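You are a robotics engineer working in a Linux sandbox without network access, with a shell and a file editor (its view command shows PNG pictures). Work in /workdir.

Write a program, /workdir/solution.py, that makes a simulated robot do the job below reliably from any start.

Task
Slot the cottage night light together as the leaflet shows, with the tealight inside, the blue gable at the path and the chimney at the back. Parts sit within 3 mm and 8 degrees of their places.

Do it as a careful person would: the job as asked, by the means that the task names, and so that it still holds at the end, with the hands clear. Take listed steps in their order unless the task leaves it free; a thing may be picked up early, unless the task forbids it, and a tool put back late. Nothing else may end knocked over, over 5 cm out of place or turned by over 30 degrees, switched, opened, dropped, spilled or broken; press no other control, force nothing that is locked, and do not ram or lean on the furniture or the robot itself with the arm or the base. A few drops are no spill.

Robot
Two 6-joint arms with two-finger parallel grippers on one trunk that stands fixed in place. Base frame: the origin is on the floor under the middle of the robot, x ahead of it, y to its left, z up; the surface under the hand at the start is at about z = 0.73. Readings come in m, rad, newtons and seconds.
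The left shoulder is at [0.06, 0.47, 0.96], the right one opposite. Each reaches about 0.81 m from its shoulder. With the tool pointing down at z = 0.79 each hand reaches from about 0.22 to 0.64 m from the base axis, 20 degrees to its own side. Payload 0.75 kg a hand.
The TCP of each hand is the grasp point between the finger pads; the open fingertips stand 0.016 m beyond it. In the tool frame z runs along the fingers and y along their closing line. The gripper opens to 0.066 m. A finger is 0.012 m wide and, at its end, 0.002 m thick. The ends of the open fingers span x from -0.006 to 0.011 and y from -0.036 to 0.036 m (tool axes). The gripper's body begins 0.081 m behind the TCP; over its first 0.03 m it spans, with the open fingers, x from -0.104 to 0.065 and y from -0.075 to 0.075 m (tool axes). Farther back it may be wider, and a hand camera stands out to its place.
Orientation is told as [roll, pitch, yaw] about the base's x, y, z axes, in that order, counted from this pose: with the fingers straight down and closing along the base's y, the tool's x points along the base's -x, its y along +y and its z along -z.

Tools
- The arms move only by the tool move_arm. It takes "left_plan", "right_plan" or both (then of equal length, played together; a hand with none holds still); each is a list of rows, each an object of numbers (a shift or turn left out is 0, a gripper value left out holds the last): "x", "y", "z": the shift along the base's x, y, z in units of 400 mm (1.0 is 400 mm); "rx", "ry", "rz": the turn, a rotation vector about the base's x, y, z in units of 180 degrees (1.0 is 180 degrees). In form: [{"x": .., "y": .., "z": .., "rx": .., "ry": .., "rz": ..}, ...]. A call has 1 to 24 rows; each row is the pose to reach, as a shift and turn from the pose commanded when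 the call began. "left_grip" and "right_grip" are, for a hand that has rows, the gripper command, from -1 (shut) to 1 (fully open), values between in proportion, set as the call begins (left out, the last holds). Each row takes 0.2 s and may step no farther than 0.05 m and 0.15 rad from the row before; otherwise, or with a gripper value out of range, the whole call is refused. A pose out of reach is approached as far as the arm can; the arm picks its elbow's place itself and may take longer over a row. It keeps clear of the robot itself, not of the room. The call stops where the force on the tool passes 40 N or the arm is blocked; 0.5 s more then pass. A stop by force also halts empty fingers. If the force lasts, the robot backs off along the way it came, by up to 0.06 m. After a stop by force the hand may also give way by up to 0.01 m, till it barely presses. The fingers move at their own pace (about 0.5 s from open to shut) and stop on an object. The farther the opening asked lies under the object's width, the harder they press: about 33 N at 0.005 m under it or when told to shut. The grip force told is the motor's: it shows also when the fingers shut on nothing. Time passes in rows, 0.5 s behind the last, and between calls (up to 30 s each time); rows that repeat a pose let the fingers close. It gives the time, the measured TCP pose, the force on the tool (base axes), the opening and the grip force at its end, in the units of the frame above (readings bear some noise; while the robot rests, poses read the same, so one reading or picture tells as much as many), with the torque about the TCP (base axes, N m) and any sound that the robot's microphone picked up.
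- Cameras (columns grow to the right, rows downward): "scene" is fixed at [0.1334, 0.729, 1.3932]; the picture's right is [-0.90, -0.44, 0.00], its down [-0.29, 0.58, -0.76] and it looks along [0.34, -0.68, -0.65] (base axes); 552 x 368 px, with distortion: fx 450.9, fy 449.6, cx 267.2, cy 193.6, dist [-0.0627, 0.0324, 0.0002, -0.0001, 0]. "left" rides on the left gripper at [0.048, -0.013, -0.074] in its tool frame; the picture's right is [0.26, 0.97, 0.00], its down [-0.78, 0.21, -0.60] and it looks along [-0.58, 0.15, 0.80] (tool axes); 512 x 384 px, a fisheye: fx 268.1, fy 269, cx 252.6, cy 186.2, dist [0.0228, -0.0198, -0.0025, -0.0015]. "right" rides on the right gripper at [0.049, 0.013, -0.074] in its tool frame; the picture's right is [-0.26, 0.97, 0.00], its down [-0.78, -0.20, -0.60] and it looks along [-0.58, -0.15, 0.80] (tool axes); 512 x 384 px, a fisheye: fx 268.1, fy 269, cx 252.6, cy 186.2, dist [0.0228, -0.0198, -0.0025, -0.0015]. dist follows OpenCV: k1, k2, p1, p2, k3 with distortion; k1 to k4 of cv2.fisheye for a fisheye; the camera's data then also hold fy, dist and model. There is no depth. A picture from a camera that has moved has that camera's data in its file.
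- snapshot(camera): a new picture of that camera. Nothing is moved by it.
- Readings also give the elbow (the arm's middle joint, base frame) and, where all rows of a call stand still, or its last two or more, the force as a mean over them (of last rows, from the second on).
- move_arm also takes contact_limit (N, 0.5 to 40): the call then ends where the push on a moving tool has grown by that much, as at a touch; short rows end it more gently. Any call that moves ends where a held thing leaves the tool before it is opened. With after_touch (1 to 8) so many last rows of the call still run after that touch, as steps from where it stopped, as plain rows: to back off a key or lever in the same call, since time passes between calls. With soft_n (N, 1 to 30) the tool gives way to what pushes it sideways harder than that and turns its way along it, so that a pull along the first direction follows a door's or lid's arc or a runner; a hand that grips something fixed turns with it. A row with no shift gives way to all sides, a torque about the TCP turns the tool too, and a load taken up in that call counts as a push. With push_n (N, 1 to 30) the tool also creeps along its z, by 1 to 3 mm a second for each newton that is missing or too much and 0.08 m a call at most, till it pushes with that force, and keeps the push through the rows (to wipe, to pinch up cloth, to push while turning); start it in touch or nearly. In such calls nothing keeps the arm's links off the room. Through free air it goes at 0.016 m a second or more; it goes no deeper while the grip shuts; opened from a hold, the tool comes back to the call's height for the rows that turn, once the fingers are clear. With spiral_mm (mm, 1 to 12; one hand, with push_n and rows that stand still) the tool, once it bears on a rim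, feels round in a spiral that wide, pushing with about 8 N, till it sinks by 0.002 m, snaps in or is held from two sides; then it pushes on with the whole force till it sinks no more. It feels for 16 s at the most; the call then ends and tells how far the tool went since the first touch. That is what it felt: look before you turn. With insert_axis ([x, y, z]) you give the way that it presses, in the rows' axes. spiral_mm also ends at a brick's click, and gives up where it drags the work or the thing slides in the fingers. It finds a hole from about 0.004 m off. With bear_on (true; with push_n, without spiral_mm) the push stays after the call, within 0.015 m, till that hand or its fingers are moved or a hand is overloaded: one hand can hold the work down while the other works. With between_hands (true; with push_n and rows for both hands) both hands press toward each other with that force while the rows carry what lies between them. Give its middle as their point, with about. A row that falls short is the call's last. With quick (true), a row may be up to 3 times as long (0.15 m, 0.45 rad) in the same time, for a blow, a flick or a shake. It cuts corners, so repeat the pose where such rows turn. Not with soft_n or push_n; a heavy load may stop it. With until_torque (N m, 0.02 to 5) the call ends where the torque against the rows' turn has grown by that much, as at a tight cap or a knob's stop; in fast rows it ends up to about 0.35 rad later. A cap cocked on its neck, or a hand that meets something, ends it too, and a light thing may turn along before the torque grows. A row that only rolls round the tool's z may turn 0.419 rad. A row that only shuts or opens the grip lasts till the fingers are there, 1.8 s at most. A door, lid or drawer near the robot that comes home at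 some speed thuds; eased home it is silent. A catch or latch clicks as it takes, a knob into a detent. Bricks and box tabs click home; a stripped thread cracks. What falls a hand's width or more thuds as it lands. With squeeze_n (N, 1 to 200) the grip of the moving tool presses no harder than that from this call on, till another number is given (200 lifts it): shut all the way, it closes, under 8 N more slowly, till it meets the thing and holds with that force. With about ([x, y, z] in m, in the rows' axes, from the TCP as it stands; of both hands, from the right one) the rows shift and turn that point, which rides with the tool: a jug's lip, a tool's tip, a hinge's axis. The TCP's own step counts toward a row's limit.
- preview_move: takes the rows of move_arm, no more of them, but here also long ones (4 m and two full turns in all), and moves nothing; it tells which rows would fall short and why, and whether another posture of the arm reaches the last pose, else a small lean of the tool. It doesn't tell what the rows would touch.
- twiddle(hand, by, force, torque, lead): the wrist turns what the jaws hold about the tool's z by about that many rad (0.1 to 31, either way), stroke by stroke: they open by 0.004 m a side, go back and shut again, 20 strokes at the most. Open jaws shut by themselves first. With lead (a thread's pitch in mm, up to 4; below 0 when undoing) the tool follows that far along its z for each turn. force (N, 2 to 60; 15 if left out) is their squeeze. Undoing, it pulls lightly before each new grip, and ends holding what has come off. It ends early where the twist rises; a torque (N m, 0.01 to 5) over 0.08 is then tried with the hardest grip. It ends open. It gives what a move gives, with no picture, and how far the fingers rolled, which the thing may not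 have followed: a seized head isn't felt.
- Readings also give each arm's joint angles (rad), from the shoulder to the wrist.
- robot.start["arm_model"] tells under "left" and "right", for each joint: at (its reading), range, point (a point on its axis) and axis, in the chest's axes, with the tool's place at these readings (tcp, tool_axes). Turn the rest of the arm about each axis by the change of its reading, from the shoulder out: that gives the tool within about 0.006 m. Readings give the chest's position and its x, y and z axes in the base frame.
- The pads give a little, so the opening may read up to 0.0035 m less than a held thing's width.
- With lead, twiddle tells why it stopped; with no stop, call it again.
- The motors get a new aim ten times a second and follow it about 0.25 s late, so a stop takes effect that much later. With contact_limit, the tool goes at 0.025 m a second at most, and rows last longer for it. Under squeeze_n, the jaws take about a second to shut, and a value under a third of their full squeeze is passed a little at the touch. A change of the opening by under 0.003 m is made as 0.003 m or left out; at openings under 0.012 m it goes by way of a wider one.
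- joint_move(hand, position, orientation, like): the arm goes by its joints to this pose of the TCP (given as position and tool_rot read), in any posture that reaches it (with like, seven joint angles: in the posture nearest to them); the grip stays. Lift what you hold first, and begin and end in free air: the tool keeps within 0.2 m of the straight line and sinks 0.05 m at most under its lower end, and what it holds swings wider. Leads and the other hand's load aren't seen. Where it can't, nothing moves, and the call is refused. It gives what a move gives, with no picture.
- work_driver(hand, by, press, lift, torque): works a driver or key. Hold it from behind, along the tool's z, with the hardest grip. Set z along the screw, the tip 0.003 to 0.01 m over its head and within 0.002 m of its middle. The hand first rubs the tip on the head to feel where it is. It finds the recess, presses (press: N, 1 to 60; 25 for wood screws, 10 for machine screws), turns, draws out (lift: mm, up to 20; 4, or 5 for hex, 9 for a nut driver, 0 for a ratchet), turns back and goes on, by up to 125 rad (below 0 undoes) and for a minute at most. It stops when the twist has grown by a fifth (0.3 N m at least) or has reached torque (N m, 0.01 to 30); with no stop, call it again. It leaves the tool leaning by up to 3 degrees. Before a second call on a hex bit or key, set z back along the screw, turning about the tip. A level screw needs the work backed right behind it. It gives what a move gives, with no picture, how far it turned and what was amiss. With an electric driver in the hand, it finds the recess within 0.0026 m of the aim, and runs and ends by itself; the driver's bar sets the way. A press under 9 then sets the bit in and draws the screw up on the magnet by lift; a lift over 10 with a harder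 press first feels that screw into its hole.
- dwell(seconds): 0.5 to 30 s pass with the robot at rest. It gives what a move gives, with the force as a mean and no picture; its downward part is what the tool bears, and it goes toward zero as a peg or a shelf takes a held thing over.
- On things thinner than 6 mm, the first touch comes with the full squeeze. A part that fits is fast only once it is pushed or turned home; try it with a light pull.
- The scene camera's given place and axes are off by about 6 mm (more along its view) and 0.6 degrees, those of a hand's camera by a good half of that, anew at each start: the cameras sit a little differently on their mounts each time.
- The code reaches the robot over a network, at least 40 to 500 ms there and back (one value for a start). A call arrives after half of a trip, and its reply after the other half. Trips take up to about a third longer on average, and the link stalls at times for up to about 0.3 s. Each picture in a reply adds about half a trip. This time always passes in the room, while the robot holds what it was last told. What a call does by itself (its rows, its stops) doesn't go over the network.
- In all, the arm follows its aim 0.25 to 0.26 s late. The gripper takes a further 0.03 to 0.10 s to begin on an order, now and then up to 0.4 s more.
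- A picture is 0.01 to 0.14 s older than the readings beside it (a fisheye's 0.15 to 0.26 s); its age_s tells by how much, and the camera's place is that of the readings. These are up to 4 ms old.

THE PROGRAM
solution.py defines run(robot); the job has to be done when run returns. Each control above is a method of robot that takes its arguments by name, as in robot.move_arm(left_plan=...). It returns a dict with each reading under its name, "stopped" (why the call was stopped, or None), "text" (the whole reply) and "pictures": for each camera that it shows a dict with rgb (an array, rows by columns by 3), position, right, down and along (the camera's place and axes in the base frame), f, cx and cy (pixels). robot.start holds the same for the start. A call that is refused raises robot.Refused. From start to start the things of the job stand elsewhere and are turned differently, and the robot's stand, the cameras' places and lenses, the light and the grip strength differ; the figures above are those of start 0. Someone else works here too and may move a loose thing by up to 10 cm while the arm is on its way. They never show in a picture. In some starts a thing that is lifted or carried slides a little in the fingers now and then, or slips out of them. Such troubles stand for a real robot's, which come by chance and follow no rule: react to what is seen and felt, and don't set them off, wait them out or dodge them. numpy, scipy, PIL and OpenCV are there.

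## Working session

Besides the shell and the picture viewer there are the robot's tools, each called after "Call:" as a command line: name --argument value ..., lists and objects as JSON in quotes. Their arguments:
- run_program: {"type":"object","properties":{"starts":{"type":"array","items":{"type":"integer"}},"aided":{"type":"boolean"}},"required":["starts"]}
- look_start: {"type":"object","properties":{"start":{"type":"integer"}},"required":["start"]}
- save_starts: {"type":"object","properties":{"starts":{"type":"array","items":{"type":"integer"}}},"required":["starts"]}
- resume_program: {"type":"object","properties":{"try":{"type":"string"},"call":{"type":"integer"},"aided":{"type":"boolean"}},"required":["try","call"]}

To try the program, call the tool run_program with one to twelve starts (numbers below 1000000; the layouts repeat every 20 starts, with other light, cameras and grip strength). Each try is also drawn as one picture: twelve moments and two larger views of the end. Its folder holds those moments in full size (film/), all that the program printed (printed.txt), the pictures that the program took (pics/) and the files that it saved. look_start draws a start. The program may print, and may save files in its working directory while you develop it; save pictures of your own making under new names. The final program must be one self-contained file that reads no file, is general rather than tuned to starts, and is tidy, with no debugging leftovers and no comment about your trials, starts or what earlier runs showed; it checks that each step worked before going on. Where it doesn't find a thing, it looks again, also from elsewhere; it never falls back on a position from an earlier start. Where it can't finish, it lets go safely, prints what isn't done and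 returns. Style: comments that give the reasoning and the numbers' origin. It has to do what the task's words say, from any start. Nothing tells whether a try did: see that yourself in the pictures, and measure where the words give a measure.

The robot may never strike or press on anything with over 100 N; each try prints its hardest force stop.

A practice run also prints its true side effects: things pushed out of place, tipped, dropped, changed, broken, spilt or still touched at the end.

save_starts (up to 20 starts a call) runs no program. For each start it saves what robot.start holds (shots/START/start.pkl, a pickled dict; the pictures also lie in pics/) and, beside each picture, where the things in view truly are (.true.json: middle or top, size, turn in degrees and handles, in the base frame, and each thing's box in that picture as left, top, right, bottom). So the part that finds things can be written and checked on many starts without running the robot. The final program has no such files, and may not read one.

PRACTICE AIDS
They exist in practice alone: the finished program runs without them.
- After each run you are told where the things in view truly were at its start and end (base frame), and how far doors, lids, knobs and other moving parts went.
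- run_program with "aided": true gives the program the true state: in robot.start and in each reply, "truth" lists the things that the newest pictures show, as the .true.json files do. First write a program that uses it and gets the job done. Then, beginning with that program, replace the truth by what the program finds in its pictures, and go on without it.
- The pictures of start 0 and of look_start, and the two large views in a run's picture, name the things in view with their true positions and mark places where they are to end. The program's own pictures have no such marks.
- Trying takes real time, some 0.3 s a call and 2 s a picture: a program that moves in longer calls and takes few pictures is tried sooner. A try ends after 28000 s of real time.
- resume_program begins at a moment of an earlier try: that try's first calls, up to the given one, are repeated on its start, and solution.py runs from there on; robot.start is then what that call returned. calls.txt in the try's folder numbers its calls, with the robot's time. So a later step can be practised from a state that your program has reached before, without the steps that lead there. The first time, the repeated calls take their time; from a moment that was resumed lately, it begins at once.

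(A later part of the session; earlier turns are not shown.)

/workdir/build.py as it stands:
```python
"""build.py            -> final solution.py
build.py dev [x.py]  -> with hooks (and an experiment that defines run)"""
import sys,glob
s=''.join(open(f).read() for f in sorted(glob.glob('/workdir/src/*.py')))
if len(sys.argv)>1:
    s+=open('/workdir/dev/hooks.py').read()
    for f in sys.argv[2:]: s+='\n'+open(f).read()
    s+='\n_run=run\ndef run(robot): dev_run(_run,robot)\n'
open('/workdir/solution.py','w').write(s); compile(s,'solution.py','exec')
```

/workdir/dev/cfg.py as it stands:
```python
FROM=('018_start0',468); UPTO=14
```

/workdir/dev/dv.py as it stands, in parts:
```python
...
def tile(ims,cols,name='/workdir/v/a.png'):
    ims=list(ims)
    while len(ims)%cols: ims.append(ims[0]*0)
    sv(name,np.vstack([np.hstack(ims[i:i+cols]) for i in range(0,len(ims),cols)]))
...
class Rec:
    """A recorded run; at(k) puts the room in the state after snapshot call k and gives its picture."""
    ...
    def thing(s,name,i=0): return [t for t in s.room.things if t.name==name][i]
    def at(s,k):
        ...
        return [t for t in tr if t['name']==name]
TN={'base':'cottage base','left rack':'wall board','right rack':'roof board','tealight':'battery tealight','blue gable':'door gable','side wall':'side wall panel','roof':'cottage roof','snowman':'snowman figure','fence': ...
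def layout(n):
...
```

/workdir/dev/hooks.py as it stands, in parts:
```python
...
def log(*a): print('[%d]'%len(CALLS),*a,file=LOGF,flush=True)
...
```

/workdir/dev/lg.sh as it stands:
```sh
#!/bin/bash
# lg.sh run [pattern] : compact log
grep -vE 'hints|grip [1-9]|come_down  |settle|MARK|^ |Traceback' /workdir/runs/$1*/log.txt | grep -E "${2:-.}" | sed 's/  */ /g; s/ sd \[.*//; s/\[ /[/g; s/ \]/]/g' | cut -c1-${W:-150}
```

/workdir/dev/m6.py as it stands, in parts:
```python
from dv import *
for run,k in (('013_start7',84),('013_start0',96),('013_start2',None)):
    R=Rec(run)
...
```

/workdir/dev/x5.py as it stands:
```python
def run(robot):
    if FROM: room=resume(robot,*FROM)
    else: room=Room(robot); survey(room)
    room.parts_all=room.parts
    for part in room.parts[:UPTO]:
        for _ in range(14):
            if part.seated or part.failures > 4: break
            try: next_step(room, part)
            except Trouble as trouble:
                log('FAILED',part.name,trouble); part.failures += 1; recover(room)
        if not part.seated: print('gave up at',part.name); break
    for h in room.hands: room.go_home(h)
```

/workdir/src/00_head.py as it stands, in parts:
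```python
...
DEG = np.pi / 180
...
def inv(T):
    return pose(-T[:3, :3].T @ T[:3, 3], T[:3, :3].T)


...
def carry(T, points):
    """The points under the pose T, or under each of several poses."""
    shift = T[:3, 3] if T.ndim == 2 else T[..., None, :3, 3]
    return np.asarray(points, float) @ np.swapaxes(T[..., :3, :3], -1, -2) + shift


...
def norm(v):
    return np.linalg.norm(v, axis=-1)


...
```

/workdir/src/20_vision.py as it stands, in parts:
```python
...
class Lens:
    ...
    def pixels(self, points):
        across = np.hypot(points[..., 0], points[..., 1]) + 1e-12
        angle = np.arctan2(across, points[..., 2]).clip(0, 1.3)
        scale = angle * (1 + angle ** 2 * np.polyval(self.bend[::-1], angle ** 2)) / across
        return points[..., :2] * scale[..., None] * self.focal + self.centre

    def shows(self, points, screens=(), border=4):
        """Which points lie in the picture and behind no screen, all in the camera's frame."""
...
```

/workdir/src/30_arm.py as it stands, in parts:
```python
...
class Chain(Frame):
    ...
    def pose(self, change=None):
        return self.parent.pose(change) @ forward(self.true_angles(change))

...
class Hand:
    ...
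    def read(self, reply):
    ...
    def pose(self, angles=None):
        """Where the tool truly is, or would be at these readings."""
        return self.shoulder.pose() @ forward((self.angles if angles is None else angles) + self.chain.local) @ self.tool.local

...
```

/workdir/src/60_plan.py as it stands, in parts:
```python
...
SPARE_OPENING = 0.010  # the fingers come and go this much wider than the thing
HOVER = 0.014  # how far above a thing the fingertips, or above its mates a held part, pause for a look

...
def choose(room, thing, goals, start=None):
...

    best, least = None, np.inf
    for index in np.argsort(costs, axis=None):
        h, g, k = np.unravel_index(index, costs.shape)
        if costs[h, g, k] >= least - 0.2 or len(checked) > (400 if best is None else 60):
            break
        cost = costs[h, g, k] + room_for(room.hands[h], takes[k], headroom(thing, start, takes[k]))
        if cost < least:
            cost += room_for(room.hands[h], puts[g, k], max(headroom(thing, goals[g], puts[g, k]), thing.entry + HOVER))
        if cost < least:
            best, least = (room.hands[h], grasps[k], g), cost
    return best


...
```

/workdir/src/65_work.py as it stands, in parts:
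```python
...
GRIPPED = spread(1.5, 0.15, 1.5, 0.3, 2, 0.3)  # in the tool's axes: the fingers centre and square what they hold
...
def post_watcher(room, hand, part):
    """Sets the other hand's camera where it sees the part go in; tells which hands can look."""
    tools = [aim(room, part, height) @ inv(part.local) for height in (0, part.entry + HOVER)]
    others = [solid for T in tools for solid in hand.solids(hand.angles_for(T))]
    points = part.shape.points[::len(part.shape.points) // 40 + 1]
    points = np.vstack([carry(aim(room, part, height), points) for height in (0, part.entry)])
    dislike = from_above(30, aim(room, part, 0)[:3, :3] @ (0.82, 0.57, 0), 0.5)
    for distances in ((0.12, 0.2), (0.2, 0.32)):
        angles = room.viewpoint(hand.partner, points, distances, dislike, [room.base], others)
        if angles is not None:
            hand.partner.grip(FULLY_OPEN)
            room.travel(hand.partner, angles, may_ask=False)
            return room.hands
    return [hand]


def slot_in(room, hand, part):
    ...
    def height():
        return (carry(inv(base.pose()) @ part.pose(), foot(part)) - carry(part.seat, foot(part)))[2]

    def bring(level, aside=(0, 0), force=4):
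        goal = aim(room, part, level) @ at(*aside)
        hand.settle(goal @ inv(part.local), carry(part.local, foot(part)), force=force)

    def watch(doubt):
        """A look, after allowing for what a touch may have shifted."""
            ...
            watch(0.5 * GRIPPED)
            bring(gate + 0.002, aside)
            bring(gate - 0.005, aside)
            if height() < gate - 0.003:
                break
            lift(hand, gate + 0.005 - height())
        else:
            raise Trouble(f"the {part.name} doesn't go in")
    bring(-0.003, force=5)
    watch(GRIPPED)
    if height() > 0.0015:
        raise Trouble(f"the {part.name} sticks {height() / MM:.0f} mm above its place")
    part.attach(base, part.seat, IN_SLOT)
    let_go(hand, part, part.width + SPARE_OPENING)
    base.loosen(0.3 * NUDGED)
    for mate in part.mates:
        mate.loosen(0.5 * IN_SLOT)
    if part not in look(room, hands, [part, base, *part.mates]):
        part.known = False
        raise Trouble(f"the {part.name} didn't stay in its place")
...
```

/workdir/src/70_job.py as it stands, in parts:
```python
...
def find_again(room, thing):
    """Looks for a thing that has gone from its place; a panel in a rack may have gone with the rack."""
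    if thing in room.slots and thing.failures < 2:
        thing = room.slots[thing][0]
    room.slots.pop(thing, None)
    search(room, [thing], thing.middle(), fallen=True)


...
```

Call:
resume_program --try "018_start0" --call 468 --aided true

```text
start 0: the program ran to its end; ended at 1425 s after 625 calls; force stops 0; side effects: none; picture: runs/019_start0/film.png
truly, at the start (base frame, m): cottage base middle [0.483, -0.01, 0.738], turned -95.0 degrees; door gable middle [0.476, 0.388, 0.783], turned -78.0 degrees; side wall panel middle [0.41, 0.374, 0.76], turned -78.0 degrees; tabbed tree half middle [0.348, 0.36, 0.769], turned -78.0 degrees; picket fence middle [0.288, 0.348, 0.753], turned -78.0 degrees; window gable middle [0.501, 0.27, 0.783], turned -78.0 degrees; side wall panel middle [0.435, 0.256, 0.76], turned -78.0 degrees; tabbed tree half middle [0.373, 0.243, 0.769], turned -78.0 degrees; picket fence middle [0.313, 0.23, 0.753], turned -78.0 degrees; pointed tree half middle [0.443, -0.36, 0.769], turned -91.0 degrees; pointed tree half middle [0.508, -0.361, 0.769], turned -91.0 degrees; battery tealight middle [0.464, -0.259, 0.762], turned -98.0 degrees; cottage roof middle [0.583, -0.396, 0.772], turned -73.0 degrees; chimney pot middle [0.596, -0.224, 0.743], turned 88.0 degrees; snowman figure middle [0.432, -0.471, 0.755], turned -146.0 degrees; roof board middle [0.415, -0.284, 0.736], turned -91.0 degrees
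truly, at the end (base frame, m): cottage base middle [0.338, 0.047, 0.738], turned 0.0 degrees; door gable middle [0.338, 0.038, 0.785], turned 0.0 degrees; side wall panel middle [0.301, 0.069, 0.772], turned -90.0 degrees; tabbed tree half middle [0.25, 0.072, 0.771], turned 0.0 degrees; picket fence middle [0.403, -0.018, 0.755], turned -180.0 degrees; window gable middle [0.338, 0.101, 0.785], turned 0.0 degrees; side wall panel middle [0.373, 0.069, 0.772], turned -90.0 degrees; tabbed tree half middle [0.426, 0.073, 0.771], turned -180.0 degrees; picket fence middle [0.273, -0.018, 0.755], turned -180.0 degrees; pointed tree half middle [0.251, 0.073, 0.782], turned 90.0 degrees; pointed tree half middle [0.427, 0.073, 0.782], turned -90.0 degrees; cottage roof middle [0.338, 0.071, 0.826], turned 0.0 degrees; chimney pot middle [0.338, 0.103, 0.864], turned 166.0 degrees; snowman figure middle [0.263, 0.017, 0.762], turned 50.0 degrees; wall board middle [0.394, 0.309, 0.736], turned -78.0 degrees; roof board middle [0.415, -0.284, 0.736], turned -91.0 degrees
```

```bash
cd /workdir; dev/lg.sh 019 | grep -v "fit0.* ok [a-z]* [a-z]* *0.9"
```

```text
[469] > come_down right roof lean 24
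[484] grip 0.0 -> 10.9 moved [0.2 0.1 -0.3]
[485] > slot_in right roof
[494] fit002 ok roof 0.80(392) base 0.91(298) window 0.80(114) side w 0.87(34) side w 0.73(100) chi 16.3
[494] look off [-4.1 0.5 21.4] [-1. 0. -0.3]
[494] SLIDE roof [0.6 -0.1 1.5] [0. 0.7 0.3]
[503] fit003 ok roof 0.80(383) base 0.92(301) window 0.79(113) side w 0.82(33) side w 0.88(73) chi 13.1
[503] look off [-0.1 -0.6 16.] [0.4 0.2 0.1]
[512] pressed 5 calls [0.3 -0.4 -10.3] -> [-0.3 -0.7 -3.1 -0.3 0.1 0.1] p5.8
[516] fit004 ok roof 0.80(378) base 0.91(329) blue g 0.08(11) window 0.73(90) side w 0.75(32) side w 0.78(49) chi 5.7
[516] look off [0.3 1.2 0.3] [0.3 -0. -0.]
[523] look off [-0.1 1.5 0.1] [0. 0.1 0.1]
[523] < slot_in 18.4s
[523] SEATED roof off [1.5 5.3 0.9] yaw 1.1 tilt 0.1/0 | base off [2.2 4.9 1.6] yaw 1.0 tilt 0.1/0
[524] > come_down right chimney pot lean 30
[528] fit006 ok chimne 0.79(94) chi 3.3
[539] grip 0.0 -> 19.2 moved [-0.1 0.7 -0.1]
[540] > slot_in right chimney pot
[547] fit007 ok chimne 0.74(170) base 0.90(235) roof 0.80(336) chi 8.3
[547] look off [1.4 2.4 24.3] [-0.5 -0.2 0.5]
[547] SLIDE chimney pot [0.1 0. -1.] [0.1 -0.6 -0.1]
[558] fit008 ok chimne 0.76(168) base 0.90(238) roof 0.81(319) chi 4.8
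[558] look off [0.9 -0.5 16.5] [-0. 0.4 -0.1]
[576] pressed 5 calls [1. 1.2 -6.9] -> [-0.5 -1.7 -3.7 -0.4 0.3 0.2] p6.1
[580] fit009 ok chimne 0.77(160) base 0.90(234) roof 0.88(291) chi 15.2
[580] look off [-0.2 -0.2 1.1] [0. 0.3 -0.1]
[587] fit010 ok chimne 0.82(164) base 0.90(233) roof 0.82(284) chi 20.2
[587] look off [-0.3 -0.4 0.6] [-0.3 0.3 0.]
[587] < slot_in 7.8s
[587] SEATED chimney pot off [0.6 4.1 0.9] yaw -90.1 tilt 0.5/0 | base off [2. 4.4 1.4] yaw 0.9 tilt 0.1/0
[588] > come_down left tabbed tree half lean 1
[592] fit011 ok tabbed 0.74(94) chi 1.7
[603] grip 0.0 -> 3.2 moved [-0.3 0.3 -0.1]
[604] > slot_in left tabbed tree half
[613] fit012 ok tabbed 0.64(193) base 0.93(460) chi 7.7
[613] look off [1.5 0. 24.9] [-0.6 0.2 0.3]
[613] SLIDE tabbed tree half [-0.5 0. 0.1] [0.1 0.1 -0.2]
[622] fit013 ok tabbed 0.65(192) base 0.94(518) chi 3.1
[622] look off [-0. 0.7 14.3] [-0.2 0.1 0.2]
[636] pressed 5 calls [0.3 0. -6.6] -> [-0.2 0.8 -3.3 0.2 -0.1 0.] p5.6
[640] fit014 ok tabbed 0.63(179) base 0.96(501) chi 2.7
[640] look off [0.2 -0.2 0.1] [0. 0.5 0.1]
[647] fit015 ok tabbed 0.75(149) base 0.96(424) chi 3.4
[647] look off [0.3 -0.1 0.1] [-0.1 0.4 0.]
[647] < slot_in 7.6s
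[647] SEATED tabbed tree half off [1.4 2.7 1.3] yaw 1.0 tilt 0.4/0 | base off [1.4 4.3 1.3] yaw 1.0 tilt 0.1/0
[648] > come_down left tabbed tree half lean 2
[652] fit016 ok tabbed 0.75(80) chi 0.5
[660] grip 0.0 -> 3.2 moved [0. -0.1 -0.2]
[661] > slot_in left tabbed tree half
[668] fit017 ok tabbed 0.69(152) base 0.94(390) chi 6.5
[668] look off [3. -0.4 16.9] [-0.6 0.9 -0.1]
[668] SLIDE tabbed tree half [0.1 -0. 5.5] [0.2 0.7 -0.1]
[676] fit018 ok tabbed 0.69(155) base 0.87(445) chi 2.5
[676] look off [0.4 0.1 14.5] [-0.2 -0.1 0.]
[683] pressed 3 calls [-0.1 -0.3 -7.3] -> [-1.7 0.9 -5.3 0.2 0.2 0.2] p4.4
[688] fit019 ok tabbed 0.70(155) base 0.90(457) chi 1.5
[688] look off [-3.5 3. 17.8] [0.6 0.6 -0.3]
[700] pressed 5 calls [0.2 -0.1 -8.2] -> [-0.4 0.5 -3. 0.2 0. -0.] p5.8
[704] fit020 ok tabbed 0.67(143) base 0.92(447) chi 2.0
[704] look off [-0.5 0.4 0.2] [0.1 0.4 0.1]
[711] fit021 ok tabbed 0.81(132) base 0.87(407) chi 6.6
[711] look off [-0.3 0.5 0.1] [0.1 0.1 -0.1]
[711] < slot_in 6.7s
[711] SEATED tabbed tree half off [1.8 5.3 1.4] yaw 0.9 tilt 0.2/0 | base off [2.1 4.1 1.3] yaw 1.0 tilt 0.1/0
[712] > come_down right pointed tree half lean 20
[717] fit022 ok pointe 0.68(93) chi 3.8
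[726] grip 0.0 -> 2.8 moved [0.1 0.1 -0.]
[727] > slot_in right pointed tree half
[737] fit023 ok pointe 0.76(135) base 0.85(386) tabbed 0.83(178) chi 10.3
[737] look off [-3.3 0.4 69.4] [-0.5 0.6 -0.3]
[737] SLIDE pointed tree half [1.6 0. -0.4] [0.5 0.4 0.2]
[744] fit024 ok pointe 0.72(132) base 0.84(376) tabbed 0.82(179) chi 4.3
[744] look off [-0.1 -0.6 63.9] [-0.2 0. 0.2]
[760] fit025 ok pointe 0.77(145) base 0.86(384) tabbed 0.75(142) chi 3.2
[760] look off [-0.3 0.1 34.5] [0. 0.3 -0.]
[785] pressed 14 calls [-0.8 -0.2 -28.7] -> [-0.7 -0.9 -3.4 -0.2 0. -0.2] p7.2
[789] fit026 ok pointe 0.75(133) base 0.85(363) tabbed 0.75(116) chi 5.9
[789] look off [0.6 -0.3 0.1] [0.2 -0.2 0.3]
[796] look off [0.3 -0.3 0.] [-0.8 -0. 0.3]
[796] < slot_in 8.3s
[796] SEATED pointed tree half off [2. 2.5 0.6] yaw 1.3 tilt 0.9/1 | base off [2. 4.5 1.2] yaw 1.0 tilt 0.1/0
[797] > come_down right pointed tree half lean 32
[801] fit028 ok pointe 0.81(62) chi 1.4
[810] grip 0.0 -> 2.8 moved [-0.2 0.2 0.1]
[811] > slot_in right pointed tree half
[818] fit029 ok pointe 0.71(246) base 0.92(243) tabbed 0.79(179) chi 6.9
[818] look off [-2.4 -4.2 71.7] [-0.3 0.5 -0.2]
[818] SLIDE pointed tree half [0.1 -0. 0.] [0.2 -0.8 0.2]
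[825] fit030 ok pointe 0.73(257) base 0.90(246) tabbed 0.78(187) chi 4.5
[825] look off [-0.1 -0.2 66.] [-0.2 -0.4 -0.2]
[864] fit031 ok pointe 0.73(179) base 0.88(255) tabbed 0.62(139) chi 6.0
[864] look off [0.2 0.4 33.4] [0.4 0.1 0.1]
[890] pressed 12 calls [0.2 0.6 -29.2] -> [-1.3 -0.9 -3. -0.7 -0.1 0.2] p5.8
[894] fit032 ok pointe 0.72(154) base 0.89(247) tabbed 0.72(94) chi 10.0
[894] look off [-0.7 0.7 0.1] [-0.2 0.6 -0.2]
[901] look off [-0.4 0.6 0.1] [0.3 -0.2 -0.2]
[901] < slot_in 5.6s
[901] SEATED pointed tree half off [0.9 5.3 0.9] yaw 0.9 tilt 0.4/0 | base off [1.7 3.8 1.2] yaw 1.1 tilt 0.1/0
[902] > come_down right snowman lean 10
[906] fit034 ok snowma 0.80(94) chi 2.1
[914] grip 0.0 -> 20.6 moved [-0.4 0.1 -0.]
[915] > slot_in right snowman
[924] fit035 ok snowma 0.72(125) base 0.84(296) chi 14.0
[924] look off [0.9 -0.7 25.] [-0.6 -0.3 0.2]
[924] SLIDE snowman [0. -0. -1.1] [0.1 -0.4 0.]
[934] fit036 ok snowma 0.70(125) base 0.83(272) chi 4.4
[934] look off [-0.1 0.2 15.] [-0.1 -0.1 -0.1]
[945] pressed 5 calls [-0.1 0.4 -6.9] -> [-0.2 -1.7 -5.1 -0.2 0. 0.] p4.6
[950] fit037 ok snowma 0.72(125) base 0.84(282) chi 3.7
[950] look off [0. -3.1 15.] [-0.6 0.1 0.2]
[968] pressed 6 calls [0.1 -0.1 -7.7] -> [-0.1 -0.8 -3. -0. -0. 0.] p5.6
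[972] fit038 ok snowma 0.67(113) base 0.83(254) chi 3.2
[972] look off [0.1 0.1 -0.] [0. -0.2 -0.2]
[979] fit039 ok snowma 0.79(123) base 0.86(316) chi 2.6
[979] look off [-0.1 -0. -0.1] [-0.1 -0. 0.]
[979] < slot_in 4.8s
[979] SEATED snowman off [2.7 3.7 0.2] yaw 146.1 tilt 0.1/0 | base off [2. 5. 0.8] yaw 1.1 tilt 0.1/0
[980] > come_down left fence lean 8
[993] grip 0.0 -> 3.2 moved [-0.1 -0. 0.]
[994] > slot_in left fence
[1003] fit041 ok fence 0.86(172) base 0.95(289) chi 11.7
[1003] look off [3.8 -1.6 13.9] [0.1 -3. 0.]
[1003] SLIDE fence [0.8 -0.1 8.] [0.3 2.4 0.1]
[1010] fit042 ok fence 0.87(167) base 0.86(287) chi 0.9
[1010] look off [0.7 0.2 14.] [0.2 -0.1 -0.1]
[1026] pressed 6 calls [0.3 -0.5 -8.2] -> [-0.5 0.4 -1.9 0.2 0.1 -0.2] p6.8
[1030] look off [-0.6 0.2 -1.] [0.2 0.2 -0.]
[1037] fit044 ok fence 0.85(145) base 0.86(289) chi 2.7
[1037] look off [-0.2 0.3 -0.2] [-0. 0.1 0.]
[1037] < slot_in 3.8s
[1037] SEATED fence off [2.1 5.1 1.2] yaw 0.9 tilt 0.1/0 | base off [0.9 4.4 0.8] yaw 0.8 tilt 0.1/0
[1038] > come_down left fence lean 4
[1051] grip 0.0 -> 3.2 moved [0.4 0.1 -0.2]
[1052] > slot_in left fence
[1061] fit046 ok fence 0.87(188) base 0.94(308) chi 10.7
[1061] look off [2.4 -0.5 18.5] [0.1 -0.7 -1.1]
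[1061] SLIDE fence [0.9 -0. 3.3] [0.1 0.4 0.6]
[1070] look off [0.2 -1.1 13.7] [-0.3 0.1 -0.2]
[1080] pressed 5 calls [-0.4 -0.2 -7.] -> [-0. 0.3 -2.5 0. -0. 0.2] p5.6
[1084] fit048 ok fence 0.89(130) base 0.85(263) chi 2.5
[1084] look off [-0.1 0.2 -0.6] [0. 0.1 -0.2]
[1091] fit049 ok fence 0.89(178) base 0.86(358) chi 2.6
[1091] look off [0. 0.2 -0.2] [0. 0.1 -0.2]
[1091] < slot_in 6.1s
[1091] SEATED fence off [2.5 3.2 1.1] yaw 0.8 tilt 0.2/0 | base off [1.4 4.5 0.7] yaw 1.0 tilt 0.1/0
[1093] cpu 77.127009092 wall 908.3423216342926
```

```bash
cd /workdir
export OMP_NUM_THREADS=1; python - <<'EOF'
import cv2,glob,numpy as np
a=cv2.imread('/workdir/runs/019_start0/f049.jpg'); b=cv2.imread('/workdir/runs/019_start0/f039.jpg')
cv2.imwrite('/workdir/v/a.png',np.hstack([a[:,768:],b[:,768:]]))
EOF
```

```text
(no output)
```

View /workdir/v/a.png

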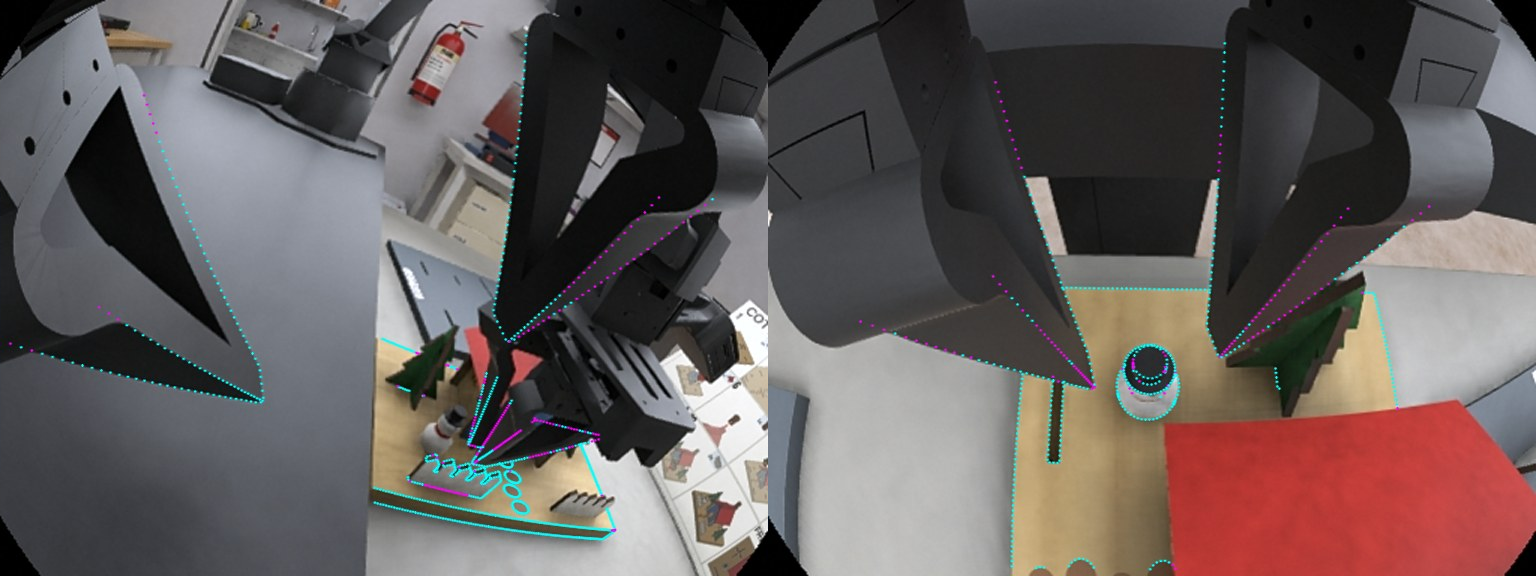

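```bash
cd /workdir; export OMP_NUM_THREADS=1 OPENBLAS_NUM_THREADS=1; cat > dev/c5.py <<'EOF'
from dv import *
ims={'snowman':[], 'blue gable':[]}
for run in ('013_start0','013_start7','014_start0','017_start0','019_start0'):
    R=Rec(run)
    for k in sorted(R.R['states']):
        pc=R.at(k)
        for n in ims:
            th=R.thing(n)
            if not th.known: continue
            V=inv(pc.camera.pose())@th.pose(); P=carry(V,th.shape.points[::5]); scr=[(b.shape,inv(pc.camera.pose())@b.pose()) for b in R.room.belief.frames if isinstance(b,Body) and b.known and b is not th]
            d=norm(P.mean(0)); eye=inv(V)[:3,3]-th.shape.middle
            if pc.lens.shows(P,scr).mean()>.7 and d<.24 and abs(eye[2])/d<.8 and (n=='snowman' or abs(eye[1])/d>.5):
                c=pc.lens.pixels(P.mean(0)); r=int(th.shape.radius/d*270*.95); im=cv2.getRectSubPix(pc.rgb,(2*r,2*r),tuple(map(float,c)))
                im=np.ascontiguousarray(cv2.resize(im,(200,200),interpolation=cv2.INTER_CUBIC).clip(0,255).astype(np.uint8)[::-1,::-1]); az=np.arctan2(eye[1],eye[0])/DEG
                cv2.putText(im,'%s %d'%(run[:3],az),(2,14),0,.5,(255,255,0),1); ims[n].append((az,im))
L=[]
for n in ims:
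    v=sorted(ims[n],key=lambda a:a[0]); L+=[v[i][1] for i in np.linspace(0,len(v)-1,7).astype(int)]
tile(L,7)
EOF
python dev/c5.py
```

```text
Traceback (most recent call last):
  File "/workdir/dev/c5.py", line 18, in <module>
    v=sorted(ims[n],key=lambda a:a[0]); L+=[v[i][1] for i in np.linspace(0,len(v)-1,7).astype(int)]
                                            ~^^^
IndexError: list index out of range
```

View /workdir/v/a.png

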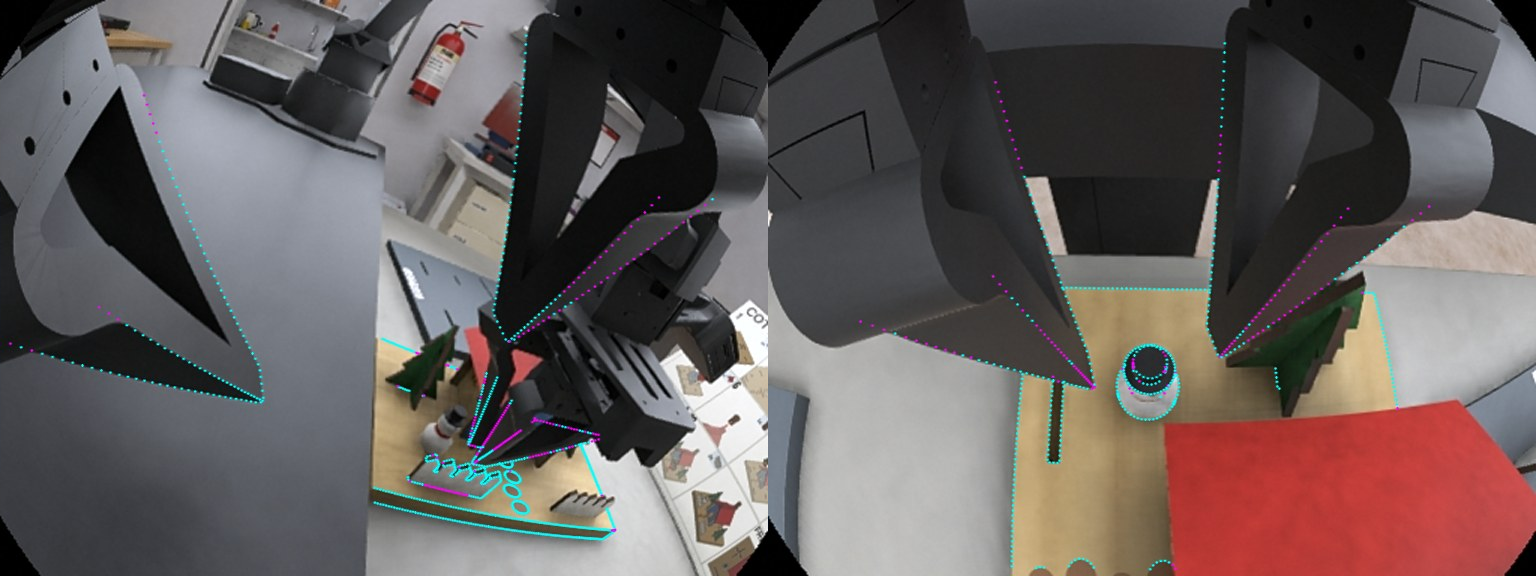

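```bash
cd /workdir; export OMP_NUM_THREADS=1 OPENBLAS_NUM_THREADS=1; sed -i 's/mean()>.7 and d<.24/mean()>.55 and d<.33/; s/abs(eye\[1\])\/d>.5/abs(eye[1])\/d>.25/' dev/c5.py; python dev/c5.py
```

```text
(no output)
```

View /workdir/v/a.png

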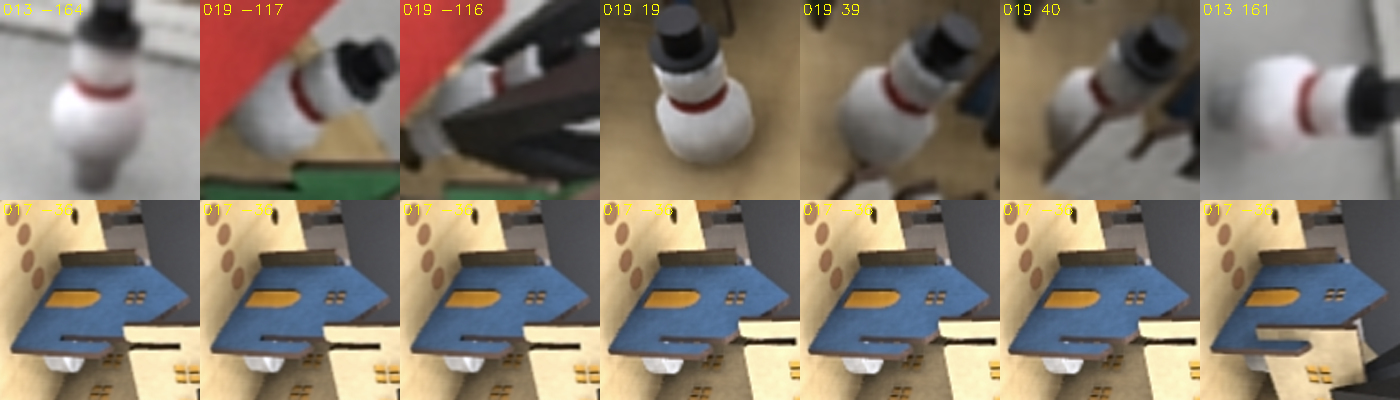

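```bash
cd /workdir; python - <<'EOF'
p='src/65_work.py'; s=open(p).read()
s=s.replace('''    bring(-0.003, force=5)
    watch(GRIPPED)
    if height() > 0.0015:
        raise''','''    for force in (3.5, 6, 10):  # no harder than it takes: the harder the arm presses, the more it pushes aside
        bring(-0.002, force=force)
        watch(GRIPPED)
        if height() < 0.0013:
            break
    else:
        raise''')
s=s.replace("part.entry + HOVER","part.entry + CARRIED")
open(p,'w').write(s)
p='src/60_plan.py'; s=open(p).read()
s=s.replace("HOVER = 0.014  # how far above a thing the fingertips, or above its mates a held part, pause for a look","HOVER = 0.014  # how far above a thing the fingertips pause for a look\nCARRIED = 0.022  # and how far above its mates a part does, which may have slid in the fingers")
s=s.replace("thing.entry + HOVER","thing.entry + CARRIED")
open(p,'w').write(s)
EOF
echo "FROM=None; UPTO=14" > dev/cfg.py; python build.py dev dev/cfg.py dev/x5.py
```

```text
(no output)
```

Call:
run_program --starts '[1,2,3,6,8,9,13,15]' --aided true

```text
start 1: the program ran to its end; ended at 796 s after 525 calls; force stops 0; side effects: none; picture: runs/020_start1/film.png
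truly, at the start (base frame, m): cottage base middle [0.491, 0.024, 0.738], turned -91.0 degrees; door gable middle [0.554, 0.367, 0.783], turned -90.0 degrees; side wall panel middle [0.487, 0.368, 0.76], turned -90.0 degrees; tabbed tree half middle [0.424, 0.368, 0.769], turned -90.0 degrees; picket fence middle [0.362, 0.368, 0.753], turned -90.0 degrees; window gable middle [0.554, 0.247, 0.783], turned -90.0 degrees; side wall panel middle [0.487, 0.248, 0.76], turned -90.0 degrees; tabbed tree half middle [0.423, 0.248, 0.769], turned -90.0 degrees; picket fence middle [0.362, 0.248, 0.753], turned -90.0 degrees; pointed tree half middle [0.474, -0.351, 0.769], turned -89.0 degrees; pointed tree half middle [0.539, -0.35, 0.769], turned -89.0 degrees; battery tealight middle [0.403, -0.161, 0.762], turned -107.0 degrees; cottage roof middle [0.516, -0.187, 0.772], turned 84.0 degrees; chimney pot middle [0.321, -0.267, 0.755], turned 133.0 degrees; snowman figure middle [0.459, -0.501, 0.755], turned 132.0 degrees; roof board middle [0.443, -0.277, 0.736], turned -89.0 degrees
truly, at the end (base frame, m): cottage base middle [0.338, 0.048, 0.737], turned 0.0 degrees; door gable middle [0.338, 0.038, 0.784], turned 0.0 degrees; side wall panel middle [0.302, 0.07, 0.771], turned -90.0 degrees; tabbed tree half middle [0.424, 0.368, 0.769], turned -90.0 degrees; picket fence middle [0.362, 0.368, 0.753], turned -90.0 degrees; window gable middle [0.338, 0.102, 0.784], turned 0.0 degrees; side wall panel middle [0.374, 0.07, 0.771], turned -90.0 degrees; tabbed tree half middle [0.423, 0.248, 0.769], turned -90.0 degrees; picket fence middle [0.362, 0.248, 0.753], turned -90.0 degrees; pointed tree half middle [0.474, -0.351, 0.769], turned -89.0 degrees; pointed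 tree half middle [0.539, -0.35, 0.769], turned -89.0 degrees; battery tealight middle [0.337, 0.07, 0.755], turned -152.0 degrees; cottage roof middle [0.516, -0.187, 0.772], turned 84.0 degrees; chimney pot middle [0.321, -0.267, 0.755], turned 133.0 degrees; snowman figure middle [0.459, -0.501, 0.755], turned 132.0 degrees; wall board middle [0.457, 0.308, 0.736], turned -90.0 degrees
gave up at roof

start 2: the program ran to its end; ended at 1631 s after 1220 calls; force stops 0; side effects: none; picture: runs/020_start2/film.png
truly, at the start (base frame, m): cottage base middle [0.464, -0.017, 0.738], turned -68.0 degrees; door gable middle [0.564, 0.386, 0.783], turned -85.0 degrees; side wall panel middle [0.498, 0.38, 0.76], turned -85.0 degrees; tabbed tree half middle [0.434, 0.375, 0.769], turned -85.0 degrees; picket fence middle [0.373, 0.37, 0.753], turned -85.0 degrees; window gable middle [0.574, 0.266, 0.783], turned -85.0 degrees; side wall panel middle [0.508, 0.26, 0.76], turned -85.0 degrees; tabbed tree half middle [0.444, 0.255, 0.769], turned -85.0 degrees; picket fence middle [0.383, 0.25, 0.753], turned -85.0 degrees; pointed tree half middle [0.469, -0.397, 0.769], turned -80.0 degrees; pointed tree half middle [0.533, -0.386, 0.769], turned -80.0 degrees; battery tealight middle [0.316, -0.272, 0.762], turned 110.0 degrees; cottage roof middle [0.623, -0.376, 0.772], turned 51.0 degrees; chimney pot middle [0.432, -0.474, 0.739], turned -1.0 degrees; snowman figure middle [0.371, -0.415, 0.759], turned -80.0 degrees; wall board middle [0.473, 0.318, 0.736], turned -85.0 degrees
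truly, at the end (base frame, m): cottage base middle [0.344, 0.051, 0.738], turned -2.0 degrees; door gable middle [0.343, 0.043, 0.785], turned -2.0 degrees; side wall panel middle [0.308, 0.075, 0.772], turned -93.0 degrees; tabbed tree half middle [0.257, 0.079, 0.771], turned -2.0 degrees; picket fence middle [0.406, -0.016, 0.755], turned 179.0 degrees; side wall panel middle [0.38, 0.073, 0.772], turned -92.0 degrees; tabbed tree half middle [0.433, 0.074, 0.771], turned 178.0 degrees; picket fence middle [0.277, -0.012, 0.755], turned 178.0 degrees; pointed tree half middle [0.257, 0.08, 0.781], turned -92.0 degrees; pointed tree half middle [0.433, 0.074, 0.781], turned -92.0 degrees; cottage roof middle [0.345, 0.077, 0.826], turned -3.0 degrees; chimney pot middle [0.346, 0.109, 0.865], turned 156.0 degrees; snowman figure middle [0.268, 0.024, 0.762], turned 99.0 degrees; roof board middle [0.426, -0.329, 0.736], turned -80.0 degrees; wall board middle [0.472, 0.318, 0.736], turned -85.0 degrees; green test lead middle [0.569, -0.54, 0.733]

start 3: the program ran to its end; ended at 1564 s after 1100 calls; force stops 0; side effects: none; picture: runs/020_start3/film.png
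truly, at the start (base frame, m): cottage base middle [0.481, -0.006, 0.738], turned -91.0 degrees; door gable middle [0.481, 0.316, 0.783], turned -92.0 degrees; side wall panel middle [0.415, 0.319, 0.76], turned -92.0 degrees; tabbed tree half middle [0.351, 0.321, 0.769], turned -92.0 degrees; picket fence middle [0.29, 0.324, 0.753], turned -92.0 degrees; window gable middle [0.477, 0.196, 0.783], turned -92.0 degrees; side wall panel middle [0.41, 0.199, 0.76], turned -92.0 degrees; tabbed tree half middle [0.346, 0.202, 0.769], turned -92.0 degrees; picket fence middle [0.285, 0.204, 0.753], turned -92.0 degrees; pointed tree half middle [0.405, -0.405, 0.769], turned -94.0 degrees; pointed tree half middle [0.47, -0.409, 0.769], turned -94.0 degrees; battery tealight middle [0.32, -0.281, 0.762], turned -21.0 degrees; cottage roof middle [0.427, -0.264, 0.778], turned 12.0 degrees; chimney pot middle [0.309, -0.486, 0.743], turned 54.0 degrees; snowman figure middle [0.399, -0.476, 0.755], turned 84.0 degrees; roof board middle [0.38, -0.328, 0.736], turned -94.0 degrees
truly, at the end (base frame, m): cottage base middle [0.34, 0.047, 0.738], turned -1.0 degrees; door gable middle [0.34, 0.037, 0.785], turned 0.0 degrees; side wall panel middle [0.304, 0.07, 0.772], turned -90.0 degrees; tabbed tree half middle [0.253, 0.073, 0.771], turned -1.0 degrees; picket fence middle [0.405, -0.018, 0.755], turned 179.0 degrees; side wall panel middle [0.377, 0.069, 0.772], turned -90.0 degrees; tabbed tree half middle [0.429, 0.072, 0.771], turned 179.0 degrees; picket fence middle [0.275, -0.017, 0.755], turned 180.0 degrees; pointed tree half middle [0.253, 0.074, 0.781], turned 89.0 degrees; pointed tree half middle [0.429, 0.072, 0.781], turned 89.0 degrees; cottage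 roof middle [0.34, 0.07, 0.826], turned 0.0 degrees; chimney pot middle [0.341, 0.102, 0.864], turned -36.0 degrees; snowman figure middle [0.265, 0.018, 0.762], turned -125.0 degrees; roof board middle [0.38, -0.328, 0.736], turned -94.0 degrees; wall board middle [0.382, 0.26, 0.736], turned -92.0 degrees; green test lead middle [0.519, -0.59, 0.733]

start 6: the program ran to its end; ended at 1467 s after 1189 calls; force stops 0; side effects: none; picture: runs/020_start6/film.png
truly, at the start (base frame, m): cottage base middle [0.474, 0.018, 0.738], turned -83.0 degrees; door gable middle [0.564, 0.356, 0.783], turned -96.0 degrees; side wall panel middle [0.498, 0.363, 0.76], turned -96.0 degrees; tabbed tree half middle [0.434, 0.37, 0.769], turned -96.0 degrees; picket fence middle [0.373, 0.376, 0.753], turned -96.0 degrees; window gable middle [0.552, 0.237, 0.783], turned -96.0 degrees; side wall panel middle [0.485, 0.244, 0.76], turned -96.0 degrees; tabbed tree half middle [0.422, 0.25, 0.769], turned -96.0 degrees; picket fence middle [0.361, 0.256, 0.753], turned -96.0 degrees; pointed tree half middle [0.495, -0.365, 0.769], turned -90.0 degrees; pointed tree half middle [0.56, -0.365, 0.769], turned -90.0 degrees; battery tealight middle [0.353, -0.153, 0.756], turned 62.0 degrees; cottage roof middle [0.497, -0.191, 0.778], turned -11.0 degrees; chimney pot middle [0.617, -0.059, 0.743], turned -107.0 degrees; snowman figure middle [0.373, -0.466, 0.755], turned 127.0 degrees; wall board middle [0.462, 0.306, 0.736], turned -96.0 degrees
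truly, at the end (base frame, m): cottage base middle [0.343, 0.053, 0.738], turned -1.0 degrees; door gable middle [0.343, 0.043, 0.785], turned -1.0 degrees; side wall panel middle [0.307, 0.075, 0.772], turned -91.0 degrees; tabbed tree half middle [0.255, 0.079, 0.771], turned -1.0 degrees; picket fence middle [0.407, -0.013, 0.755], turned 179.0 degrees; side wall panel middle [0.379, 0.074, 0.772], turned -91.0 degrees; tabbed tree half middle [0.432, 0.076, 0.771], turned 179.0 degrees; picket fence middle [0.277, -0.012, 0.755], turned 179.0 degrees; pointed tree half middle [0.255, 0.079, 0.781], turned -91.0 degrees; pointed tree half middle [0.431, 0.076, 0.781], turned -91.0 degrees; cottage roof middle [0.343, 0.074, 0.826], turned -1.0 degrees; chimney pot middle [0.344, 0.106, 0.865], turned -49.0 degrees; snowman figure middle [0.267, 0.023, 0.762], turned -35.0 degrees; wall board middle [0.461, 0.307, 0.736], turned -96.0 degrees; roof board middle [0.464, -0.29, 0.736], turned -90.0 degrees; green test lead middle [0.569, -0.54, 0.733]

start 8: the program ran to its end; ended at 1884 s after 1458 calls; force stops 0; side effects: none; picture: runs/020_start8/film.png
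truly, at the start (base frame, m): cottage base middle [0.527, 0.037, 0.738], turned -97.0 degrees; door gable middle [0.555, 0.37, 0.783], turned -89.0 degrees; side wall panel middle [0.488, 0.368, 0.76], turned -89.0 degrees; tabbed tree half middle [0.425, 0.367, 0.769], turned -89.0 degrees; picket fence middle [0.363, 0.365, 0.753], turned -89.0 degrees; window gable middle [0.558, 0.25, 0.783], turned -89.0 degrees; side wall panel middle [0.491, 0.248, 0.76], turned -89.0 degrees; tabbed tree half middle [0.428, 0.247, 0.769], turned -89.0 degrees; picket fence middle [0.366, 0.245, 0.753], turned -89.0 degrees; pointed tree half middle [0.479, -0.372, 0.769], turned -87.0 degrees; pointed tree half middle [0.544, -0.368, 0.769], turned -87.0 degrees; battery tealight middle [0.376, -0.104, 0.75], turned 101.0 degrees; cottage roof middle [0.512, -0.21, 0.778], turned 134.0 degrees; chimney pot middle [0.357, -0.153, 0.739], turned -176.0 degrees; snowman figure middle [0.748, -0.386, 0.755], turned 20.0 degrees; roof board middle [0.445, -0.299, 0.736], turned -87.0 degrees
truly, at the end (base frame, m): cottage base middle [0.343, 0.047, 0.738], turned -2.0 degrees; door gable middle [0.342, 0.037, 0.785], turned -2.0 degrees; side wall panel middle [0.308, 0.071, 0.772], turned -92.0 degrees; tabbed tree half middle [0.256, 0.076, 0.771], turned -2.0 degrees; picket fence middle [0.405, -0.021, 0.755], turned 178.0 degrees; window gable middle [0.345, 0.101, 0.785], turned -2.0 degrees; side wall panel middle [0.38, 0.068, 0.772], turned -92.0 degrees; tabbed tree half middle [0.432, 0.069, 0.771], turned 178.0 degrees; picket fence middle [0.275, -0.015, 0.755], turned -2.0 degrees; pointed tree half middle [0.256, 0.077, 0.781], turned -92.0 degrees; pointed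 tree half middle [0.432, 0.069, 0.782], turned -92.0 degrees; cottage roof middle [0.344, 0.07, 0.826], turned -2.0 degrees; chimney pot middle [0.345, 0.102, 0.864], turned 34.0 degrees; snowman figure middle [0.267, 0.02, 0.762], turned -69.0 degrees; wall board middle [0.46, 0.308, 0.736], turned -89.0 degrees; roof board middle [0.445, -0.299, 0.736], turned -87.0 degrees

start 9: the program ran to its end; ended at 305 s after 134 calls; force stops 1, the hardest at 40 N; side effects: cottage base is still touched; picture: runs/020_start9/film.png
truly, at the start (base frame, m): cottage base middle [0.423, 0.048, 0.738], turned -177.0 degrees; door gable middle [0.498, 0.402, 0.783], turned -103.0 degrees; side wall panel middle [0.432, 0.417, 0.76], turned -103.0 degrees; tabbed tree half middle [0.37, 0.43, 0.769], turned -103.0 degrees; picket fence middle [0.31, 0.444, 0.753], turned -103.0 degrees; window gable middle [0.471, 0.285, 0.783], turned -103.0 degrees; side wall panel middle [0.406, 0.3, 0.76], turned -103.0 degrees; tabbed tree half middle [0.344, 0.313, 0.769], turned -103.0 degrees; picket fence middle [0.284, 0.327, 0.753], turned -103.0 degrees; pointed tree half middle [0.445, -0.315, 0.769], turned -90.0 degrees; pointed tree half middle [0.51, -0.315, 0.769], turned -90.0 degrees; battery tealight middle [0.327, -0.081, 0.75], turned 140.0 degrees; cottage roof middle [0.448, -0.123, 0.778], turned 18.0 degrees; chimney pot middle [0.475, -0.369, 0.743], turned -22.0 degrees; snowman figure middle [0.401, -0.422, 0.755], turned 30.0 degrees; wall board middle [0.39, 0.365, 0.736], turned -103.0 degrees
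truly, at the end (base frame, m): cottage base middle [0.338, 0.072, 0.739], turned -105.0 degrees; door gable middle [0.498, 0.402, 0.783], turned -103.0 degrees; side wall panel middle [0.432, 0.417, 0.76], turned -103.0 degrees; tabbed tree half middle [0.37, 0.43, 0.769], turned -103.0 degrees; picket fence middle [0.31, 0.444, 0.753], turned -103.0 degrees; window gable middle [0.471, 0.285, 0.783], turned -103.0 degrees; side wall panel middle [0.406, 0.3, 0.76], turned -103.0 degrees; tabbed tree half middle [0.344, 0.313, 0.769], turned -103.0 degrees; picket fence middle [0.284, 0.327, 0.753], turned -103.0 degrees; pointed tree half middle [0.445, -0.315, 0.769], turned -90.0 degrees; pointed tree half middle [0.51, -0.315, 0.769], turned -90.0 degrees; battery tealight middle [0.337, -0.199, 0.762], turned 121.0 degrees; cottage roof middle [0.448, -0.123, 0.778], turned 18.0 degrees; chimney pot middle [0.475, -0.369, 0.743], turned -22.0 degrees; snowman figure middle [0.401, -0.422, 0.755], turned 30.0 degrees; wall board middle [0.39, 0.365, 0.736], turned -103.0 degrees
s[-1:] * rest, **options)
    ~~~~~~~~~^^^^^^^^^^^^^^^^^^^^^^^^^^^^^^^^^^^^^^^^^^^^
  File "solution.py", line 2124, in send
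    a=s.angles; c0=s.command; r=_send(s,commands,**o); MOVES.append((s.name,len(CALLS),a,c0,np.array(commands),s.angles,s.opening,o,s.bias.copy())); return r
                                ~~~~~^^^^^^^^^^^^^^^^
  File "solution.py", line 996, in send
    raise Trouble(f"the {self.name} arm was stopped: {reply['stopped']}")
<run_path>.Trouble: the left arm was stopped: stopped in row 2 (left hand): the held thing left the tool; the commanded pose is now the measured one

start 13: the program ran to its end; ended at 1552 s after 1314 calls; force stops 0; side effects: none; picture: runs/020_start13/film.png
truly, at the start (base frame, m): cottage base middle [0.493, 0.015, 0.738], turned 77.0 degrees; door gable middle [0.552, 0.363, 0.783], turned -93.0 degrees; side wall panel middle [0.485, 0.367, 0.76], turned -93.0 degrees; tabbed tree half middle [0.421, 0.371, 0.769], turned -93.0 degrees; picket fence middle [0.36, 0.375, 0.753], turned -93.0 degrees; window gable middle [0.544, 0.244, 0.783], turned -93.0 degrees; side wall panel middle [0.478, 0.248, 0.76], turned -93.0 degrees; tabbed tree half middle [0.414, 0.251, 0.769], turned -93.0 degrees; picket fence middle [0.353, 0.255, 0.753], turned -93.0 degrees; pointed tree half middle [0.465, -0.402, 0.769], turned -96.0 degrees; pointed tree half middle [0.529, -0.41, 0.769], turned -96.0 degrees; battery tealight middle [0.357, -0.204, 0.762], turned -165.0 degrees; cottage roof middle [0.543, -0.257, 0.778], turned -20.0 degrees; chimney pot middle [0.565, -0.359, 0.755], turned 155.0 degrees; snowman figure middle [0.314, -0.02, 0.755], turned -165.0 degrees; wall board middle [0.451, 0.309, 0.736], turned -93.0 degrees
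truly, at the end (base frame, m): cottage base middle [0.345, 0.046, 0.738], turned -1.0 degrees; door gable middle [0.345, 0.036, 0.785], turned -1.0 degrees; side wall panel middle [0.31, 0.069, 0.772], turned -91.0 degrees; tabbed tree half middle [0.258, 0.073, 0.771], turned -1.0 degrees; picket fence middle [0.409, -0.02, 0.755], turned 179.0 degrees; side wall panel middle [0.382, 0.068, 0.772], turned -91.0 degrees; tabbed tree half middle [0.434, 0.07, 0.771], turned 179.0 degrees; picket fence middle [0.279, -0.018, 0.755], turned 179.0 degrees; pointed tree half middle [0.258, 0.073, 0.782], turned 89.0 degrees; pointed tree half middle [0.434, 0.07, 0.781], turned -91.0 degrees; cottage roof middle [0.346, 0.069, 0.826], turned -1.0 degrees; chimney pot middle [0.347, 0.101, 0.864], turned -99.0 degrees; snowman figure middle [0.27, 0.018, 0.762], turned -13.0 degrees; roof board middle [0.444, -0.325, 0.736], turned -96.0 degrees; wall board middle [0.452, 0.309, 0.736], turned -93.0 degrees; green test lead middle [0.569, -0.54, 0.733]

start 15: the program ran to its end; ended at 1594 s after 1306 calls; force stops 0; side effects: none; picture: runs/020_start15/film.png
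truly, at the start (base frame, m): cottage base middle [0.494, 0.028, 0.738], turned -92.0 degrees; door gable middle [0.536, 0.365, 0.783], turned -87.0 degrees; side wall panel middle [0.469, 0.361, 0.76], turned -87.0 degrees; tabbed tree half middle [0.405, 0.358, 0.769], turned -87.0 degrees; picket fence middle [0.344, 0.354, 0.753], turned -87.0 degrees; window gable middle [0.542, 0.245, 0.783], turned -87.0 degrees; side wall panel middle [0.475, 0.241, 0.76], turned -87.0 degrees; tabbed tree half middle [0.412, 0.238, 0.769], turned -87.0 degrees; picket fence middle [0.35, 0.235, 0.753], turned -87.0 degrees; pointed tree half middle [0.495, -0.365, 0.769], turned -90.0 degrees; pointed tree half middle [0.56, -0.365, 0.769], turned -90.0 degrees; battery tealight middle [0.362, -0.126, 0.75], turned -79.0 degrees; cottage roof middle [0.472, -0.197, 0.778], turned -59.0 degrees; chimney pot middle [0.341, -0.218, 0.755], turned 104.0 degrees; snowman figure middle [0.529, -0.457, 0.755], turned 78.0 degrees; wall board middle [0.442, 0.3, 0.736], turned -87.0 degrees
truly, at the end (base frame, m): cottage base middle [0.347, 0.053, 0.738], turned -2.0 degrees; door gable middle [0.347, 0.043, 0.785], turned -2.0 degrees; side wall panel middle [0.312, 0.076, 0.772], turned -92.0 degrees; tabbed tree half middle [0.26, 0.081, 0.771], turned -2.0 degrees; picket fence middle [0.41, -0.014, 0.755], turned 179.0 degrees; window gable middle [0.349, 0.107, 0.785], turned -2.0 degrees; side wall panel middle [0.384, 0.074, 0.772], turned -92.0 degrees; tabbed tree half middle [0.436, 0.076, 0.771], turned 178.0 degrees; picket fence middle [0.281, -0.01, 0.755], turned 179.0 degrees; pointed tree half middle [0.26, 0.081, 0.781], turned 88.0 degrees; pointed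 tree half middle [0.436, 0.077, 0.782], turned -92.0 degrees; cottage roof middle [0.348, 0.075, 0.826], turned -2.0 degrees; chimney pot middle [0.349, 0.108, 0.864], turned 12.0 degrees; snowman figure middle [0.271, 0.025, 0.762], turned 92.0 degrees; wall board middle [0.442, 0.3, 0.736], turned -87.0 degrees; roof board middle [0.465, -0.29, 0.736], turned -90.0 degrees
```

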